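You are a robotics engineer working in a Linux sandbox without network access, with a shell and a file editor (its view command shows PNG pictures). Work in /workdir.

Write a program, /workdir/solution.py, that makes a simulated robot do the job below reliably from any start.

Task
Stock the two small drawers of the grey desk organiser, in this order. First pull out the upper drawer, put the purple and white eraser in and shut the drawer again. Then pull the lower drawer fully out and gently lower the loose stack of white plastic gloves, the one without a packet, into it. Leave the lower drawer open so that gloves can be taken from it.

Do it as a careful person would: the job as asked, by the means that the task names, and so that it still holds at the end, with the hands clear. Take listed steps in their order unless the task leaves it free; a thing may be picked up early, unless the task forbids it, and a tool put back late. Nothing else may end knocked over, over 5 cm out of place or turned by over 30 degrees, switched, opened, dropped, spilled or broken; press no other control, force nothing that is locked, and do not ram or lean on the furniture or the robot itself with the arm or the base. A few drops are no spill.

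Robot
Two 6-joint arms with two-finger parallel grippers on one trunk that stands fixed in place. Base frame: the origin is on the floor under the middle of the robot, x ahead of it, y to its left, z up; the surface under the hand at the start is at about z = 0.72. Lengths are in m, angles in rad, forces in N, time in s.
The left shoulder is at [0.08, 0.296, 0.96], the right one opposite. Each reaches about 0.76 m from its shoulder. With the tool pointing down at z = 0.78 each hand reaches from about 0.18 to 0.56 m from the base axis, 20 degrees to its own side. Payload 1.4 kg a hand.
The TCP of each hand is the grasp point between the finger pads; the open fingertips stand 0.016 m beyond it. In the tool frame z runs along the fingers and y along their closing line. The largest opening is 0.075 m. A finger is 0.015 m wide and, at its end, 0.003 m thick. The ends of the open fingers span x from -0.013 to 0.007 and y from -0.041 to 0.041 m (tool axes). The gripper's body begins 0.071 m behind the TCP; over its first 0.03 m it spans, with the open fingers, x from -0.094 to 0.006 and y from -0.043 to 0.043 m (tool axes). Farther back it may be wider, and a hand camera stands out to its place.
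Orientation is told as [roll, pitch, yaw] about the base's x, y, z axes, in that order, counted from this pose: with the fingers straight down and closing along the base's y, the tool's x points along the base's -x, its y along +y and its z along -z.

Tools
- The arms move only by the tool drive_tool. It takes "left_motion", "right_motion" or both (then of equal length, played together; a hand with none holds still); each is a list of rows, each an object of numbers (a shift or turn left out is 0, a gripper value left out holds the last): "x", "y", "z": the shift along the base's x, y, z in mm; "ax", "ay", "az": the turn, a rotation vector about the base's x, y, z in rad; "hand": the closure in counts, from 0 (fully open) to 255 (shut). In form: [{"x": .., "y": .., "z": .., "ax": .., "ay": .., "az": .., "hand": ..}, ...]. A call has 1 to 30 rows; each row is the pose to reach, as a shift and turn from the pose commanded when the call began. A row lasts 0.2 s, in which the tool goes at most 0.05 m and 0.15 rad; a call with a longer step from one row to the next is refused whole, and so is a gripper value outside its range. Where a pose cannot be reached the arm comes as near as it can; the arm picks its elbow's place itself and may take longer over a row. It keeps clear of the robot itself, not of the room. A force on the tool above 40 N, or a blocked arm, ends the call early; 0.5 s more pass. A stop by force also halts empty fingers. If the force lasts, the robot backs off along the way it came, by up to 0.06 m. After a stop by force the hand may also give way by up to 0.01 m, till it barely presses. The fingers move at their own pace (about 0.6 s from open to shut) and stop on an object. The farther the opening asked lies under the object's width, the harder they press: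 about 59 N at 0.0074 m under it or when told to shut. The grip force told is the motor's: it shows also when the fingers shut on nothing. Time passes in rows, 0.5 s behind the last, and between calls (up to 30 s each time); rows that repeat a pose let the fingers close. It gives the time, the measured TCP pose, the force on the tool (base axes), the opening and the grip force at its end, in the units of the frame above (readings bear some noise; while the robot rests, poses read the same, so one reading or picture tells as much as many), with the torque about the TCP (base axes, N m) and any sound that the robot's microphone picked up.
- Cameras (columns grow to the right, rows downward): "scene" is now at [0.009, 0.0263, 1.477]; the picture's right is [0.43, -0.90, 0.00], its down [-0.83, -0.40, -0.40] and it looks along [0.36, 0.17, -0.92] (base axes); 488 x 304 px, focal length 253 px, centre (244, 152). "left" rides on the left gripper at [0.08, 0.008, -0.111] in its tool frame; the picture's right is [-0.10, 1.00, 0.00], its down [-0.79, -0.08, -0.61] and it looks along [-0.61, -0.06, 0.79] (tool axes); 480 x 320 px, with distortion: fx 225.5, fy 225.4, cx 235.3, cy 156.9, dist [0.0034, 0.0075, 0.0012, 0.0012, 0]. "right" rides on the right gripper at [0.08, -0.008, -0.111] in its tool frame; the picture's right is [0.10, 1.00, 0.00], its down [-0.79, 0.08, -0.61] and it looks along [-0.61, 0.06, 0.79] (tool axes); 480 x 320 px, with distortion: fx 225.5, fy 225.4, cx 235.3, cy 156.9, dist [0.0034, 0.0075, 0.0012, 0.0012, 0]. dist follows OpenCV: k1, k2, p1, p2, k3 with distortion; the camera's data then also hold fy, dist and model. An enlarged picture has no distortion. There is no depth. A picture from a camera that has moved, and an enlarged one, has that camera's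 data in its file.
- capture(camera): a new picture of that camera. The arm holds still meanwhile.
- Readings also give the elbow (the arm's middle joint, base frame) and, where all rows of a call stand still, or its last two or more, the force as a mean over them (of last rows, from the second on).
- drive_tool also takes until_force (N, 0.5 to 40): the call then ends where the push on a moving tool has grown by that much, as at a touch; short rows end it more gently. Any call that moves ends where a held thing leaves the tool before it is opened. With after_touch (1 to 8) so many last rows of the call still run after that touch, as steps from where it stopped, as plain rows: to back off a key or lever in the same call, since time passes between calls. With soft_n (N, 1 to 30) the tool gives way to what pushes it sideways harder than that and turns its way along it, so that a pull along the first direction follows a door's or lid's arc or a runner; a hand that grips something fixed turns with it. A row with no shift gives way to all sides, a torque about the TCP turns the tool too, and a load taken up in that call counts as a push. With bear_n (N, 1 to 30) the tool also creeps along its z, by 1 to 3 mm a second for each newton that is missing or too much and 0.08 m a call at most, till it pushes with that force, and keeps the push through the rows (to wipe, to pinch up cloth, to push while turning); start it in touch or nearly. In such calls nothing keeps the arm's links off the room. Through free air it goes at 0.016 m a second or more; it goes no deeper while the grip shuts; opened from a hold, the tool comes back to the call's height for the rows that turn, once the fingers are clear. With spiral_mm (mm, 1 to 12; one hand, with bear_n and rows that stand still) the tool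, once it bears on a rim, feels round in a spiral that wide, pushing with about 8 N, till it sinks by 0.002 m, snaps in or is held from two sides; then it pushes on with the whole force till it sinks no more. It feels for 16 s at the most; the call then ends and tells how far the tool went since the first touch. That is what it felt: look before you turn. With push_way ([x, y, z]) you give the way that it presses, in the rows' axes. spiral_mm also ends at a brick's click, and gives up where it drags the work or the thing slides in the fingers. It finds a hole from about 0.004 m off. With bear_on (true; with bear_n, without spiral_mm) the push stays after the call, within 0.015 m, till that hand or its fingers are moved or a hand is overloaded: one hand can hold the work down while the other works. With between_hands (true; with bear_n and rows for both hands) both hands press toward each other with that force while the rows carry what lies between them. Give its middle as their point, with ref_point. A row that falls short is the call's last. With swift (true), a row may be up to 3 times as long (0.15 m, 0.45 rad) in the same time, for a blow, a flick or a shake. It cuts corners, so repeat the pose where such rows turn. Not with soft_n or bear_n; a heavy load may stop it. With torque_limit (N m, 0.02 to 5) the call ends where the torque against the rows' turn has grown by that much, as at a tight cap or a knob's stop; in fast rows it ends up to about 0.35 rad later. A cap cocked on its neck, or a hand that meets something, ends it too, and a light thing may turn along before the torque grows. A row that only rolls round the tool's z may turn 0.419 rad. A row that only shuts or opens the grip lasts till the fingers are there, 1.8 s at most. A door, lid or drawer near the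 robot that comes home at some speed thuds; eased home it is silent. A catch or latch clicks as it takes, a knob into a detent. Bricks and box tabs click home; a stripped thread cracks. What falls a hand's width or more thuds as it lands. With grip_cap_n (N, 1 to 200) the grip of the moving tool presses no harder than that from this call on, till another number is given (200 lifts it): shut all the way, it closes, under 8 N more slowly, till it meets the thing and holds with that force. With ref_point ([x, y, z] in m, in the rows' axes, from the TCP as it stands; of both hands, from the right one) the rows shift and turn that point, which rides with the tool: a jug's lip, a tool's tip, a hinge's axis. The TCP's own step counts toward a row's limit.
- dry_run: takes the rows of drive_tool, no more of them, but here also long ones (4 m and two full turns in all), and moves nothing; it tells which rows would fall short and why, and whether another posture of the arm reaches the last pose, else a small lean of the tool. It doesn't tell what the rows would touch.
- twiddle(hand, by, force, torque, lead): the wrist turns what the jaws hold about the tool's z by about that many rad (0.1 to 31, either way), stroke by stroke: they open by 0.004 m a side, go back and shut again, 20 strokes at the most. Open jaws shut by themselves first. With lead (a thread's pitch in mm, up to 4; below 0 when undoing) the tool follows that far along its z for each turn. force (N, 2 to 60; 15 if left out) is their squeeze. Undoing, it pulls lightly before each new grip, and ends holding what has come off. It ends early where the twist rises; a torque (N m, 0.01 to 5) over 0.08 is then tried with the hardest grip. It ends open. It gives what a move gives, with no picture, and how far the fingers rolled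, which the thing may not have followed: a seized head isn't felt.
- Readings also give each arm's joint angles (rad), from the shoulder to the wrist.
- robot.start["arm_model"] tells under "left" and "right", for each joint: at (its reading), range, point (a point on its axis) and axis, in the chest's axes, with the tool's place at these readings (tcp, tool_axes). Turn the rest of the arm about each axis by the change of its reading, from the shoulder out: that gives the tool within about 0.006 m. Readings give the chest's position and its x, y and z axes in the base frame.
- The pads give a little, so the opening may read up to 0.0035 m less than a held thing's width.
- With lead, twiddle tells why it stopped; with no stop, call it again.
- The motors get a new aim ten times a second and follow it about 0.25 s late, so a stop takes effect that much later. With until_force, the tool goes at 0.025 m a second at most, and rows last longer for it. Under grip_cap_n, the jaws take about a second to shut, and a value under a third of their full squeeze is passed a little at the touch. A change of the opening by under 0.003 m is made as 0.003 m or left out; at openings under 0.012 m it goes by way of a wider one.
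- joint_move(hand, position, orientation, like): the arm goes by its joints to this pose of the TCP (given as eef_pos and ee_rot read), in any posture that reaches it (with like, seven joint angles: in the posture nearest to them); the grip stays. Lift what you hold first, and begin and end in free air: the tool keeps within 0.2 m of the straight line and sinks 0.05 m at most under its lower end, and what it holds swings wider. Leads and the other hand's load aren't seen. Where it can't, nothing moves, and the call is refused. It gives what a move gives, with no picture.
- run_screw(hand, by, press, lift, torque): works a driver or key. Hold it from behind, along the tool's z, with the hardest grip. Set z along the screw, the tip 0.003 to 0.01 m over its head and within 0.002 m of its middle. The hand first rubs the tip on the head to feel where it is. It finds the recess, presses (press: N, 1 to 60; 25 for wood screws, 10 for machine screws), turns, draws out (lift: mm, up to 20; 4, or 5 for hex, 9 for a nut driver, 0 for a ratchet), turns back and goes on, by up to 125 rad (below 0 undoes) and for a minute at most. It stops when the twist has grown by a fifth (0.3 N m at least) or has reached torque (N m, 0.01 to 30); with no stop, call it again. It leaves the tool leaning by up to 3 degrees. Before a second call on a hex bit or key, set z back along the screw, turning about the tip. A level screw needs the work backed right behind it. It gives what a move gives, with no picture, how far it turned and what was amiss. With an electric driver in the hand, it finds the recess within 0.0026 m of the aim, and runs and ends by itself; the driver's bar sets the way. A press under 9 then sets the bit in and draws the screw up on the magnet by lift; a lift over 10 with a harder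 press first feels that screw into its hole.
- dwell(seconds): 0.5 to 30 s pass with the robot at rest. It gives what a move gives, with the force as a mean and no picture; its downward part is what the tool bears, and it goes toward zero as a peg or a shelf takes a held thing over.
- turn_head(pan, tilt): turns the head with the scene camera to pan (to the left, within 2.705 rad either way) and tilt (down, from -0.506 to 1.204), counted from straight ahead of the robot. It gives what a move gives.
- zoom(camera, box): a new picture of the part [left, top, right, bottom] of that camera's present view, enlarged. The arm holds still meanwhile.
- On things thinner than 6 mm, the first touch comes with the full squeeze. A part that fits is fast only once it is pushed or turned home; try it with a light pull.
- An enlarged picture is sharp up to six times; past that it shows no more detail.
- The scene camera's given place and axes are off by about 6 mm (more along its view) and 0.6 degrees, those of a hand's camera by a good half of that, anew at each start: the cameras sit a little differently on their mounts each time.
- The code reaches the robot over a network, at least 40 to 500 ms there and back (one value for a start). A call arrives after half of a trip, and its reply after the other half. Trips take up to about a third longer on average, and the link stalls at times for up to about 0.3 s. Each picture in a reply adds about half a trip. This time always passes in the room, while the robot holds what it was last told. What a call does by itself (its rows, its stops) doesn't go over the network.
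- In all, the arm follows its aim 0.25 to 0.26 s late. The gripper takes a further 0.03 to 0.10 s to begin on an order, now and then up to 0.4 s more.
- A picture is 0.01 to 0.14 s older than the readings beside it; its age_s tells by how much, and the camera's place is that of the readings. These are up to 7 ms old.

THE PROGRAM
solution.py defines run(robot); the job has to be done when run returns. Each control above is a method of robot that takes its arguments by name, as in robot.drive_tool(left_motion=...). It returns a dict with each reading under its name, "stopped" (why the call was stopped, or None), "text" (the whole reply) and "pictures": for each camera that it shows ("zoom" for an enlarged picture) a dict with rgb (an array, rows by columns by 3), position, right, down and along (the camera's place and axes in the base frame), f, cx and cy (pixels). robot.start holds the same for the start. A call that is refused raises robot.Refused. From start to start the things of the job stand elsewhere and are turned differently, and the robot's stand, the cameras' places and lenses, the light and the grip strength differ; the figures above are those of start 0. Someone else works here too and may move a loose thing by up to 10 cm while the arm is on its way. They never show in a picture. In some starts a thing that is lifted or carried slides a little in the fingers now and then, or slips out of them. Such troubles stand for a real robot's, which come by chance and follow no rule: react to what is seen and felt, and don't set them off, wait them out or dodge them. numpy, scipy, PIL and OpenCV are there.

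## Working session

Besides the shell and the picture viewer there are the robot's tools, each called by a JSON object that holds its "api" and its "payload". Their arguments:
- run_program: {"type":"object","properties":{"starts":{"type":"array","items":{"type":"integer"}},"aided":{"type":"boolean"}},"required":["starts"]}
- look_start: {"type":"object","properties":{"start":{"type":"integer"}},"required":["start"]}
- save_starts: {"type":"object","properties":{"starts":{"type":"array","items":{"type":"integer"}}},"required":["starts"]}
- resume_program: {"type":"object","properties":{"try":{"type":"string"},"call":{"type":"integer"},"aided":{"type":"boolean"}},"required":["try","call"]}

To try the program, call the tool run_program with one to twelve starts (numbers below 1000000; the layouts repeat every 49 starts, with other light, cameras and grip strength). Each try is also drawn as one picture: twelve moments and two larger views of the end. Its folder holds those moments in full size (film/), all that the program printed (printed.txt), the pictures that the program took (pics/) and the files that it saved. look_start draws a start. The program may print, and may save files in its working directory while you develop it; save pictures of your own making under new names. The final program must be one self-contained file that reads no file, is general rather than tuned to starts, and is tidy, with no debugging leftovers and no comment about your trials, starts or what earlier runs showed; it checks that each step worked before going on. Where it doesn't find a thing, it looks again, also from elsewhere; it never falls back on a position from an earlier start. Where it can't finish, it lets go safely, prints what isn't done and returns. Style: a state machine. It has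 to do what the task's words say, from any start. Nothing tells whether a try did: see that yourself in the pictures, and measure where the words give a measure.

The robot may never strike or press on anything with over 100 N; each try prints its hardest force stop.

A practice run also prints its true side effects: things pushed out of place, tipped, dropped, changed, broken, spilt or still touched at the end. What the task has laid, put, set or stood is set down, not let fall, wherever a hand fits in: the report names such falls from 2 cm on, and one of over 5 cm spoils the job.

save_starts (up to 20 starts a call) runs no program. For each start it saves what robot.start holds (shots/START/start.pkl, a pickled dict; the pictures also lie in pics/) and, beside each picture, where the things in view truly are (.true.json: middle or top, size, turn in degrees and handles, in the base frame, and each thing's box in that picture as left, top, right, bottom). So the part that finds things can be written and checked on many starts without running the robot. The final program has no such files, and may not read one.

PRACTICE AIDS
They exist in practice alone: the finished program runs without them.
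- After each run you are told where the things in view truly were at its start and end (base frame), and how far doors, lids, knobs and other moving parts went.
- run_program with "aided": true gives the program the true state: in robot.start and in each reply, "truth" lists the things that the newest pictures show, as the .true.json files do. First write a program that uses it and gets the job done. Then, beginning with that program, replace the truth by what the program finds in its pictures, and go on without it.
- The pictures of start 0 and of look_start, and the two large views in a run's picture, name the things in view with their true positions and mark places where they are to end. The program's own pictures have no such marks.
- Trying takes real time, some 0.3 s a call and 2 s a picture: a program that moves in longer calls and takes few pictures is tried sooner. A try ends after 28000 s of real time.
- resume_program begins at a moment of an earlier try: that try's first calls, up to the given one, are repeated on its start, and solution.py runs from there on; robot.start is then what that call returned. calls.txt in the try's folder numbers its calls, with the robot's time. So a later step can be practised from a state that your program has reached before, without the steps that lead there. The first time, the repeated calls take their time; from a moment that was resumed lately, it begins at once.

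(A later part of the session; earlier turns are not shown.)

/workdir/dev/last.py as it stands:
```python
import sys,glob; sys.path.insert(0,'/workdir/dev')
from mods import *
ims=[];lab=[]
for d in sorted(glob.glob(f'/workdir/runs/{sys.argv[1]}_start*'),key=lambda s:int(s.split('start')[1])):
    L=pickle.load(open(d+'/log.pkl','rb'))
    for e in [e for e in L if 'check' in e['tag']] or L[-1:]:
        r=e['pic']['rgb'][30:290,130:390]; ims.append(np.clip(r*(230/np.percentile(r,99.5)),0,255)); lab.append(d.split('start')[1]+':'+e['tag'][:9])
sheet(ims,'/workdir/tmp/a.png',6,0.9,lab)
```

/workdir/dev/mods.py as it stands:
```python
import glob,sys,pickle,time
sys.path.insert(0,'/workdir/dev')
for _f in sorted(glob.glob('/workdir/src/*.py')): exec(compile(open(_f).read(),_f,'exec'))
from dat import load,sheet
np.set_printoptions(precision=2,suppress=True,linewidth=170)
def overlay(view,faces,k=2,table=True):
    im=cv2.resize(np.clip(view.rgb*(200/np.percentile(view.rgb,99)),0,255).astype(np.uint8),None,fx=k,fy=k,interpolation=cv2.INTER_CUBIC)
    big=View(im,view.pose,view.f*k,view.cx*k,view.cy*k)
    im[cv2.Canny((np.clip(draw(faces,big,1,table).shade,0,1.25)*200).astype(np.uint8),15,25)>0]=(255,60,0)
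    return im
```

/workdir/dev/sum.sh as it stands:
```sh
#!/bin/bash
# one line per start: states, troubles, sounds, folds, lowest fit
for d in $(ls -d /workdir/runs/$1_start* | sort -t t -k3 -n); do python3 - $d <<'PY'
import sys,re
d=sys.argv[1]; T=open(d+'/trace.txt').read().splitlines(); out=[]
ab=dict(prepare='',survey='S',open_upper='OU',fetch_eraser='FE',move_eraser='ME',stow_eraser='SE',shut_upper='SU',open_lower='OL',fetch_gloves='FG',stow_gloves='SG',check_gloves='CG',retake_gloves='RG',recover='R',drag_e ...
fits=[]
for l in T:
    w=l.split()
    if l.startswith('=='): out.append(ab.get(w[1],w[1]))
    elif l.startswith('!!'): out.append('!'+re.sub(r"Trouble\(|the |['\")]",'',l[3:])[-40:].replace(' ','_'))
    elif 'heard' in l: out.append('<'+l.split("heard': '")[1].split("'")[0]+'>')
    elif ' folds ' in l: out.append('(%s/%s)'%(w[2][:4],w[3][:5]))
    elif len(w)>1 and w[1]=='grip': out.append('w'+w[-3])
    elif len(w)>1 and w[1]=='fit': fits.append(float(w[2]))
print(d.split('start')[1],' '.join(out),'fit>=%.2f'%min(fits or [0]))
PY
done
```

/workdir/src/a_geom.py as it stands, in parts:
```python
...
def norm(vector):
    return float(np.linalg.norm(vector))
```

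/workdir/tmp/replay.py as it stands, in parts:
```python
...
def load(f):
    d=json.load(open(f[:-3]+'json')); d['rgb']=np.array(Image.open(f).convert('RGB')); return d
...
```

{"api": "run_program", "payload": {"starts": [6006,162,163,175,187,211,212,224,236,179,183,158]}}

```text
start 6006: the program ran to its end; ended at 262 s after 109 calls; force stops 0; side effects: none; picture: runs/034_start6006/film.png
truly, at the start (base frame, m): upper organiser drawer middle [0.745, 0.138, 0.789], slid to 0.0 (shut 0.0, open 0.145); eraser middle [0.473, 0.118, 0.726], turned 72.0 degrees; lower organiser drawer middle [0.745, 0.138, 0.739], slid to 0.0 (shut 0.0, open 0.145); loose stack of plastic gloves middle [0.503, -0.071, 0.723], its own corners [[0.436, -0.128, 0.722], [0.568, -0.131, 0.723], [0.559, 0.009, 0.723], [0.428, -0.011, 0.722]], 100% lying open
truly, at the end (base frame, m): upper organiser drawer middle [0.747, 0.139, 0.789], slid to 0.0 (shut 0.0, open 0.145); eraser middle [0.724, 0.14, 0.786], turned 180.0 degrees; lower organiser drawer middle [0.602, 0.143, 0.739], slid to 0.145 (shut 0.0, open 0.145); loose stack of plastic gloves middle [0.588, 0.141, 0.741], its own corners [[0.546, 0.1, 0.731], [0.653, 0.098, 0.731], [0.622, 0.178, 0.731], [0.522, 0.189, 0.731]], 83% lying open; lower drawer top [0.603, 0.143, 0.728], turned -91.0 degrees
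truly, parts that move: upper organiser drawer slides from 0 (shut) to 145 (open) mm: 0 at the start, 0 to 139.4 on the way, 0 at the end; lower organiser drawer slides from 0 (shut) to 145 (open) mm: 0 at the start, 0 to 145 on the way, 145 at the end
Done: the eraser is in the shut upper drawer and the gloves are in the open lower one.

start 162: the program ran to its end; ended at 219 s after 90 calls; force stops 0; side effects: none; picture: runs/034_start162/film.png
truly, at the start (base frame, m): upper organiser drawer middle [0.745, 0.138, 0.789], slid to 0.0 (shut 0.0, open 0.145); eraser middle [0.364, 0.418, 0.726], turned 50.0 degrees; lower organiser drawer middle [0.745, 0.138, 0.739], slid to 0.0 (shut 0.0, open 0.145); loose stack of plastic gloves middle [0.503, -0.071, 0.723], its own corners [[0.436, -0.128, 0.722], [0.568, -0.131, 0.723], [0.559, 0.009, 0.723], [0.428, -0.011, 0.722]], 100% lying open
truly, at the end (base frame, m): upper organiser drawer middle [0.745, 0.14, 0.789], slid to 0.0 (shut 0.0, open 0.145); eraser middle [0.723, 0.139, 0.786], turned -1.0 degrees; upper drawer top [0.746, 0.14, 0.778], turned -91.0 degrees; lower organiser drawer middle [0.6, 0.144, 0.739], slid to 0.145 (shut 0.0, open 0.145); loose stack of plastic gloves middle [0.589, 0.144, 0.739], its own corners [[0.536, 0.1, 0.731], [0.658, 0.101, 0.733], [0.595, 0.187, 0.766], [0.519, 0.19, 0.734]], 83% lying open; lower drawer top [0.601, 0.144, 0.728], turned -91.0 degrees
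truly, parts that move: upper organiser drawer slides from 0 (shut) to 145 (open) mm: 0 at the start, 0 to 141.6 on the way, 0 at the end; lower organiser drawer slides from 0 (shut) to 145 (open) mm: 0 at the start, 0 to 145 on the way, 145 at the end
Done: the eraser is in the shut upper drawer and the gloves are in the open lower one.

start 163: the program ran to its end; ended at 267 s after 107 calls; force stops 0; side effects: none; picture: runs/034_start163/film.png
truly, at the start (base frame, m): upper organiser drawer middle [0.745, 0.138, 0.789], slid to 0.0 (shut 0.0, open 0.145); eraser middle [0.547, 0.222, 0.726], turned -17.0 degrees; lower organiser drawer middle [0.745, 0.138, 0.739], slid to 0.0 (shut 0.0, open 0.145); loose stack of plastic gloves middle [0.503, -0.071, 0.723], its own corners [[0.436, -0.128, 0.722], [0.568, -0.131, 0.723], [0.559, 0.009, 0.723], [0.428, -0.011, 0.722]], 100% lying open
truly, at the end (base frame, m): upper organiser drawer middle [0.746, 0.14, 0.789], slid to 0.0 (shut 0.0, open 0.145); eraser middle [0.72, 0.14, 0.786], turned -1.0 degrees; lower organiser drawer middle [0.601, 0.143, 0.739], slid to 0.145 (shut 0.0, open 0.145); loose stack of plastic gloves middle [0.589, 0.14, 0.74], its own corners [[0.533, 0.1, 0.731], [0.657, 0.098, 0.735], [0.591, 0.188, 0.744], [0.522, 0.189, 0.731]], 79% lying open; lower drawer top [0.602, 0.143, 0.728], turned -91.0 degrees
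truly, parts that move: upper organiser drawer slides from 0 (shut) to 145 (open) mm: 0 at the start, 0 to 141.2 on the way, 0 at the end; lower organiser drawer slides from 0 (shut) to 145 (open) mm: 0 at the start, 0 to 145 on the way, 145 at the end
Done: the eraser is in the shut upper drawer and the gloves are in the open lower one.

start 175: the program ran to its end; ended at 256 s after 109 calls; force stops 0; side effects: none; picture: runs/034_start175/film.png
truly, at the start (base frame, m): upper organiser drawer middle [0.745, 0.138, 0.789], slid to 0.0 (shut 0.0, open 0.145); eraser middle [0.473, 0.118, 0.726], turned 72.0 degrees; lower organiser drawer middle [0.745, 0.138, 0.739], slid to 0.0 (shut 0.0, open 0.145); loose stack of plastic gloves middle [0.503, -0.071, 0.723], its own corners [[0.436, -0.128, 0.722], [0.569, -0.13, 0.723], [0.559, 0.009, 0.723], [0.428, -0.011, 0.722]], 100% lying open
truly, at the end (base frame, m): upper organiser drawer middle [0.746, 0.14, 0.789], slid to 0.0001 (shut 0.0, open 0.145); eraser middle [0.782, 0.124, 0.786], turned 177.0 degrees; lower organiser drawer middle [0.602, 0.145, 0.739], slid to 0.145 (shut 0.0, open 0.145); loose stack of plastic gloves middle [0.59, 0.143, 0.74], its own corners [[0.551, 0.117, 0.731], [0.66, 0.107, 0.731], [0.577, 0.191, 0.736], [0.522, 0.192, 0.732]], 80% lying open; lower drawer top [0.603, 0.145, 0.728], turned -92.0 degrees
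truly, parts that move: upper organiser drawer slides from 0 (shut) to 145 (open) mm: 0 at the start, 0 to 141.1 on the way, 0.1 at the end; lower organiser drawer slides from 0 (shut) to 145 (open) mm: 0 at the start, 0 to 145 on the way, 145 at the end
Done: the eraser is in the shut upper drawer and the gloves are in the open lower one.

start 187: the program ran to its end; ended at 214 s after 88 calls; force stops 0; side effects: none; picture: runs/034_start187/film.png
truly, at the start (base frame, m): upper organiser drawer middle [0.745, 0.138, 0.789], slid to 0.0 (shut 0.0, open 0.145); eraser middle [0.565, 0.383, 0.726], turned 2.0 degrees; lower organiser drawer middle [0.745, 0.138, 0.739], slid to 0.0 (shut 0.0, open 0.145); loose stack of plastic gloves middle [0.503, -0.071, 0.723], its own corners [[0.436, -0.128, 0.722], [0.568, -0.131, 0.723], [0.559, 0.009, 0.723], [0.428, -0.011, 0.722]], 100% lying open
truly, at the end (base frame, m): upper organiser drawer middle [0.745, 0.14, 0.789], slid to 0.0 (shut 0.0, open 0.145); eraser middle [0.71, 0.138, 0.786], turned -1.0 degrees; lower organiser drawer middle [0.6, 0.143, 0.739], slid to 0.145 (shut 0.0, open 0.145); loose stack of plastic gloves middle [0.591, 0.142, 0.745], its own corners [[0.545, 0.1, 0.731], [0.638, 0.097, 0.731], [0.624, 0.187, 0.731], [0.533, 0.189, 0.731]], 73% lying open; lower drawer top [0.601, 0.143, 0.728], turned -91.0 degrees
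truly, parts that move: upper organiser drawer slides from 0 (shut) to 145 (open) mm: 0 at the start, 0 to 141.3 on the way, 0 at the end; lower organiser drawer slides from 0 (shut) to 145 (open) mm: 0 at the start, 0 to 145 on the way, 145 at the end
Done: the eraser is in the shut upper drawer and the gloves are in the open lower one.

start 211: the program ran to its end; ended at 226 s after 90 calls; force stops 0; side effects: none; picture: runs/034_start211/film.png
truly, at the start (base frame, m): upper organiser drawer middle [0.745, 0.138, 0.789], slid to 0.0 (shut 0.0, open 0.145); eraser middle [0.364, 0.418, 0.726], turned 50.0 degrees; lower organiser drawer middle [0.745, 0.138, 0.739], slid to 0.0 (shut 0.0, open 0.145); loose stack of plastic gloves middle [0.503, -0.071, 0.723], its own corners [[0.436, -0.128, 0.722], [0.568, -0.131, 0.723], [0.559, 0.009, 0.723], [0.428, -0.011, 0.722]], 100% lying open
truly, at the end (base frame, m): upper organiser drawer middle [0.748, 0.14, 0.789], slid to 0.0 (shut 0.0, open 0.145); eraser middle [0.729, 0.141, 0.786], turned -3.0 degrees; lower organiser drawer middle [0.603, 0.145, 0.739], slid to 0.145 (shut 0.0, open 0.145); loose stack of plastic gloves middle [0.596, 0.145, 0.741], its own corners [[0.552, 0.102, 0.731], [0.663, 0.102, 0.732], [0.609, 0.189, 0.768], [0.52, 0.18, 0.731]], 82% lying open; lower drawer top [0.604, 0.145, 0.728], turned -92.0 degrees
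truly, parts that move: upper organiser drawer slides from 0 (shut) to 145 (open) mm: 0 at the start, 0 to 140.5 on the way, 0 at the end; lower organiser drawer slides from 0 (shut) to 145 (open) mm: 0 at the start, 0 to 145 on the way, 145 at the end
Done: the eraser is in the shut upper drawer and the gloves are in the open lower one.

start 212: the program ran to its end; ended at 258 s after 107 calls; force stops 0; side effects: none; picture: runs/034_start212/film.png
truly, at the start (base frame, m): upper organiser drawer middle [0.745, 0.138, 0.789], slid to 0.0 (shut 0.0, open 0.145); eraser middle [0.547, 0.222, 0.726], turned -17.0 degrees; lower organiser drawer middle [0.745, 0.138, 0.739], slid to 0.0 (shut 0.0, open 0.145); loose stack of plastic gloves middle [0.503, -0.071, 0.723], its own corners [[0.436, -0.128, 0.722], [0.568, -0.131, 0.723], [0.559, 0.009, 0.723], [0.428, -0.011, 0.722]], 100% lying open
truly, at the end (base frame, m): upper organiser drawer middle [0.745, 0.139, 0.789], slid to 0.0001 (shut 0.0, open 0.145); eraser middle [0.72, 0.139, 0.786], turned -2.0 degrees; lower organiser drawer middle [0.6, 0.143, 0.739], slid to 0.145 (shut 0.0, open 0.145); loose stack of plastic gloves middle [0.59, 0.143, 0.74], its own corners [[0.559, 0.099, 0.731], [0.658, 0.1, 0.731], [0.599, 0.186, 0.767], [0.519, 0.189, 0.736]], 82% lying open; lower drawer top [0.601, 0.143, 0.728], turned -91.0 degrees
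truly, parts that move: upper organiser drawer slides from 0 (shut) to 145 (open) mm: 0 at the start, 0 to 140.5 on the way, 0.1 at the end; lower organiser drawer slides from 0 (shut) to 145 (open) mm: 0 at the start, 0 to 145 on the way, 145 at the end
Done: the eraser is in the shut upper drawer and the gloves are in the open lower one.

start 224: the program ran to its end; ended at 256 s after 109 calls; force stops 0; side effects: none; picture: runs/034_start224/film.png
truly, at the start (base frame, m): upper organiser drawer middle [0.745, 0.138, 0.789], slid to 0.0 (shut 0.0, open 0.145); eraser middle [0.473, 0.118, 0.726], turned 72.0 degrees; lower organiser drawer middle [0.745, 0.138, 0.739], slid to 0.0 (shut 0.0, open 0.145); loose stack of plastic gloves middle [0.503, -0.071, 0.723], its own corners [[0.436, -0.128, 0.722], [0.569, -0.13, 0.723], [0.559, 0.009, 0.723], [0.428, -0.011, 0.722]], 100% lying open
truly, at the end (base frame, m): upper organiser drawer middle [0.746, 0.14, 0.789], slid to 0.0 (shut 0.0, open 0.145); eraser middle [0.724, 0.14, 0.786], turned 180.0 degrees; lower organiser drawer middle [0.601, 0.143, 0.739], slid to 0.145 (shut 0.0, open 0.145); loose stack of plastic gloves middle [0.589, 0.144, 0.74], its own corners [[0.53, 0.106, 0.731], [0.658, 0.099, 0.736], [0.602, 0.186, 0.764], [0.519, 0.19, 0.745]], 82% lying open; lower drawer top [0.602, 0.143, 0.728], turned -91.0 degrees
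truly, parts that move: upper organiser drawer slides from 0 (shut) to 145 (open) mm: 0 at the start, 0 to 140.6 on the way, 0 at the end; lower organiser drawer slides from 0 (shut) to 145 (open) mm: 0 at the start, 0 to 145 on the way, 145 at the end
Done: the eraser is in the shut upper drawer and the gloves are in the open lower one.

start 236: the program ran to its end; ended at 241 s after 88 calls; force stops 0; side effects: none; picture: runs/034_start236/film.png
truly, at the start (base frame, m): upper organiser drawer middle [0.745, 0.138, 0.789], slid to 0.0 (shut 0.0, open 0.145); eraser middle [0.565, 0.383, 0.726], turned 3.0 degrees; lower organiser drawer middle [0.745, 0.138, 0.739], slid to 0.0 (shut 0.0, open 0.145); loose stack of plastic gloves middle [0.503, -0.071, 0.723], its own corners [[0.436, -0.128, 0.722], [0.569, -0.13, 0.723], [0.559, 0.009, 0.723], [0.428, -0.011, 0.722]], 100% lying open; pen middle [0.688, -0.465, 0.725], turned -84.0 degrees; pen middle [0.718, -0.46, 0.725], turned -94.0 degrees; marker pen middle [0.753, -0.47, 0.729], turned -87.0 degrees; glue stick middle [0.8, -0.422, 0.768], turned -70.0 degrees
truly, at the end (base frame, m): upper organiser drawer middle [0.746, 0.14, 0.789], slid to 0.0 (shut 0.0, open 0.145); eraser middle [0.709, 0.14, 0.786], turned -2.0 degrees; lower organiser drawer middle [0.601, 0.144, 0.739], slid to 0.145 (shut 0.0, open 0.145); loose stack of plastic gloves middle [0.597, 0.14, 0.74], its own corners [[0.557, 0.109, 0.731], [0.665, 0.098, 0.735], [0.605, 0.188, 0.736], [0.528, 0.19, 0.732]], 81% lying open; lower drawer top [0.602, 0.144, 0.728], turned -91.0 degrees
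truly, parts that move: upper organiser drawer slides from 0 (shut) to 145 (open) mm: 0 at the start, 0 to 140.8 on the way, 0 at the end; lower organiser drawer slides from 0 (shut) to 145 (open) mm: 0 at the start, 0 to 145 on the way, 145 at the end
Done: the eraser is in the shut upper drawer and the gloves are in the open lower one.

start 179: the program ran to its end; ended at 232 s after 88 calls; force stops 0; side effects: none; picture: runs/034_start179/film.png
truly, at the start (base frame, m): upper organiser drawer middle [0.745, 0.188, 0.789], slid to 0.0 (shut 0.0, open 0.145); eraser middle [0.376, 0.251, 0.726], turned 28.0 degrees; lower organiser drawer middle [0.745, 0.188, 0.739], slid to 0.0 (shut 0.0, open 0.145); loose stack of plastic gloves middle [0.503, -0.021, 0.723], its own corners [[0.436, -0.078, 0.722], [0.569, -0.08, 0.723], [0.559, 0.059, 0.723], [0.428, 0.039, 0.722]], 100% lying open; pen middle [0.688, -0.415, 0.725], turned -84.0 degrees; pen middle [0.718, -0.41, 0.725], turned -94.0 degrees; marker pen middle [0.753, -0.42, 0.729], turned -87.0 degrees; glue stick middle [0.8, -0.372, 0.768], turned -70.0 degrees
truly, at the end (base frame, m): upper organiser drawer middle [0.746, 0.191, 0.789], slid to 0.0 (shut 0.0, open 0.145); eraser middle [0.781, 0.209, 0.786], turned -2.0 degrees; lower organiser drawer middle [0.601, 0.195, 0.739], slid to 0.145 (shut 0.0, open 0.145); loose stack of plastic gloves middle [0.594, 0.195, 0.739], its own corners [[0.554, 0.152, 0.741], [0.652, 0.149, 0.733], [0.635, 0.217, 0.731], [0.533, 0.242, 0.732]], 82% lying open; lower drawer top [0.602, 0.195, 0.728], turned -92.0 degrees
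truly, parts that move: upper organiser drawer slides from 0 (shut) to 145 (open) mm: 0 at the start, 0 to 140.6 on the way, 0 at the end; lower organiser drawer slides from 0 (shut) to 145 (open) mm: 0 at the start, 0 to 145 on the way, 145 at the end
Done: the eraser is in the shut upper drawer and the gloves are in the open lower one.

start 183: the program ran to its end; ended at 209 s after 88 calls; force stops 0; side effects: none; picture: runs/034_start183/film.png
truly, at the start (base frame, m): upper organiser drawer middle [0.745, 0.188, 0.789], slid to 0.0 (shut 0.0, open 0.145); eraser middle [0.444, 0.258, 0.726], turned -8.0 degrees; lower organiser drawer middle [0.745, 0.188, 0.739], slid to 0.0 (shut 0.0, open 0.145); loose stack of plastic gloves middle [0.503, -0.021, 0.723], its own corners [[0.436, -0.078, 0.722], [0.569, -0.08, 0.723], [0.559, 0.059, 0.723], [0.428, 0.039, 0.722]], 100% lying open
truly, at the end (base frame, m): upper organiser drawer middle [0.746, 0.19, 0.789], slid to 0.0 (shut 0.0, open 0.145); eraser middle [0.723, 0.188, 0.786], turned -2.0 degrees; lower organiser drawer middle [0.601, 0.194, 0.739], slid to 0.145 (shut 0.0, open 0.145); loose stack of plastic gloves middle [0.596, 0.193, 0.739], its own corners [[0.531, 0.151, 0.731], [0.647, 0.148, 0.752], [0.63, 0.238, 0.731], [0.538, 0.24, 0.731]], 80% lying open; lower drawer top [0.602, 0.194, 0.728], turned -92.0 degrees
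truly, parts that move: upper organiser drawer slides from 0 (shut) to 145 (open) mm: 0 at the start, 0 to 141.4 on the way, 0 at the end; lower organiser drawer slides from 0 (shut) to 145 (open) mm: 0 at the start, 0 to 145 on the way, 145 at the end
Done: the eraser is in the shut upper drawer and the gloves are in the open lower one.

start 158: the program ran to its end; ended at 234 s after 88 calls; force stops 0; side effects: none; picture: runs/034_start158/film.png
truly, at the start (base frame, m): upper organiser drawer middle [0.745, 0.238, 0.789], slid to 0.0 (shut 0.0, open 0.145); eraser middle [0.478, 0.378, 0.726], turned -42.0 degrees; lower organiser drawer middle [0.745, 0.238, 0.739], slid to 0.0 (shut 0.0, open 0.145); loose stack of plastic gloves middle [0.503, 0.029, 0.723], its own corners [[0.436, -0.028, 0.722], [0.569, -0.03, 0.723], [0.559, 0.109, 0.723], [0.428, 0.089, 0.722]], 100% lying open; pen middle [0.688, -0.365, 0.725], turned -84.0 degrees; pen middle [0.718, -0.36, 0.725], turned -94.0 degrees; marker pen middle [0.753, -0.37, 0.729], turned -87.0 degrees; glue stick middle [0.8, -0.322, 0.768], turned -70.0 degrees
truly, at the end (base frame, m): upper organiser drawer middle [0.74, 0.24, 0.789], slid to 0.0 (shut 0.0, open 0.145); eraser middle [0.719, 0.238, 0.786], turned -1.0 degrees; lower organiser drawer middle [0.596, 0.242, 0.739], slid to 0.145 (shut 0.0, open 0.145); loose stack of plastic gloves middle [0.587, 0.24, 0.741], its own corners [[0.525, 0.199, 0.731], [0.646, 0.197, 0.733], [0.635, 0.27, 0.731], [0.532, 0.287, 0.731]], 78% lying open; lower drawer top [0.596, 0.242, 0.728], turned -91.0 degrees
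truly, parts that move: upper organiser drawer slides from 0 (shut) to 145 (open) mm: 0 at the start, 0 to 141.5 on the way, 0 at the end; lower organiser drawer slides from 0 (shut) to 145 (open) mm: 0 at the start, 0 to 145 on the way, 145 at the end
Done: the eraser is in the shut upper drawer and the gloves are in the open lower one.
```

```bash
cd /workdir; dev/sum.sh 034; python3 - <<'EOF'
import pickle,glob,numpy as np
np.set_printoptions(precision=3, suppress=True, linewidth=220)
for d in sorted(glob.glob('runs/034_start*')):
    C=pickle.load(open(d+'/calls.pkl','rb'))
    q=np.array([r['left_joint angles'] for n,kw,r in C if 'left_joint angles' in r]); F=max(np.linalg.norm(r['left_wrist_force']) for n,kw,r in C if 'left_wrist_force' in r)
    for i,(n,kw,r) in enumerate(C):
        if kw.get('grip_cap_n')==30 and 'bear_n' in C[i-2][1]:
            w=C[i-1][1]['left_motion'][-1]; v=np.array([w[k] for k in ('x','y','z','ax','ay','az')]); a=C[i-2][2]; b=C[i-1][2]
            got2=(np.array(r['left_eef_pos'])-a['left_eef_pos'])*1000
            print(d[5:],'min elbow',q[:,3].min(),'max F %.0f'%F,'cmd %.0f mm %.2f rad'%(np.linalg.norm(v[:3]),np.linalg.norm(v[3:])),'gap %.0f'%np.linalg.norm(v[:3]-got2),'Fz',b['left_wrist_force'][2],'w',r['left_width'],'STOP' if r['stopped'] else '')
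EOF
grep -h " gloves (" runs/034*/trace.txt | awk '{print $NF}' | sort | uniq -c; python3 dev/last.py 034
```

```text
158  S OU w3.2 FE w21.2 SE SU OL w3.9 FG w9.2 SG CG (0.26/0.000) fit>=0.57
162  S OU w3.2 FE w21.3 SE SU OL w3.5 FG w8.9 SG CG (0.26/0.000) fit>=0.54
163  S FE w21.4 ME S OU w3.1 FE w21.4 SE SU <thud> OL w3.8 FG w9.8 SG CG (0.33/0.000) fit>=0.55
175  S FE w21.3 ME S OU w3.2 FE w21.3 SE SU OL w4.2 FG w7.7 SG CG (0.22/0.000) fit>=0.57
179  S OU w3.0 FE w21.1 SE SU OL w4.0 FG w10.2 SG CG (0.30/0.000) fit>=0.57
183  S OU w3.2 FE w21.4 SE SU OL w3.8 FG w9.6 SG CG (0.31/0.000) fit>=0.59
187  S OU w2.9 FE w21.3 SE SU OL w3.9 FG w8.8 SG CG (0.39/0.000) fit>=0.57
211  S OU w3.1 FE w21.5 SE SU <thud> OL w4.3 FG w8.2 SG CG (0.27/0.000) fit>=0.57
212  S FE w21.3 ME S OU w2.9 FE w21.3 SE SU OL w4.0 FG w9.9 SG CG (0.28/0.000) fit>=0.57
224  S FE w21.3 ME S OU w3.2 FE w21.2 SE SU OL w4.2 FG w8.5 SG CG (0.33/0.001) fit>=0.56
236  S OU w3.2 FE w21.3 SE SU OL w3.2 FG w7.8 SG CG (0.32/0.000) fit>=0.55
6006  S FE w21.2 ME S OU w3.2 FE w21.2 SE SU OL w3.8 FG w9.3 SG CG (0.30/0.000) fit>=0.55
034_start158 min elbow 0.668 max F 17 cmd 76 mm 0.19 rad gap 77 Fz 16.5 w 0.0092 
034_start162 min elbow 0.59 max F 16 cmd 85 mm 0.22 rad gap 85 Fz 14.6 w 0.0089 
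034_start163 min elbow 0.6 max F 15 cmd 85 mm 0.22 rad gap 83 Fz 14.1 w 0.0098 
034_start175 min elbow 0.592 max F 15 cmd 85 mm 0.22 rad gap 86 Fz 14.8 w 0.0077 
034_start179 min elbow 0.635 max F 15 cmd 85 mm 0.22 rad gap 82 Fz 14.0 w 0.0102 
034_start183 min elbow 0.611 max F 17 cmd 79 mm 0.19 rad gap 77 Fz 16.6 w 0.0096 
034_start187 min elbow 0.583 max F 16 cmd 85 mm 0.22 rad gap 85 Fz 14.2 w 0.0088 
034_start211 min elbow 0.607 max F 17 cmd 85 mm 0.22 rad gap 86 Fz 16.0 w 0.0082 
034_start212 min elbow 0.621 max F 14 cmd 85 mm 0.22 rad gap 83 Fz 13.6 w 0.0099 
034_start224 min elbow 0.604 max F 18 cmd 85 mm 0.22 rad gap 87 Fz 16.4 w 0.0085 
034_start236 min elbow 0.585 max F 16 cmd 85 mm 0.22 rad gap 86 Fz 15.1 w 0.0078 
034_start6006 min elbow 0.581 max F 18 cmd 85 mm 0.22 rad gap 88 Fz 15.8 w 0.0093 
     27 0.00')
      2 0.01')
```

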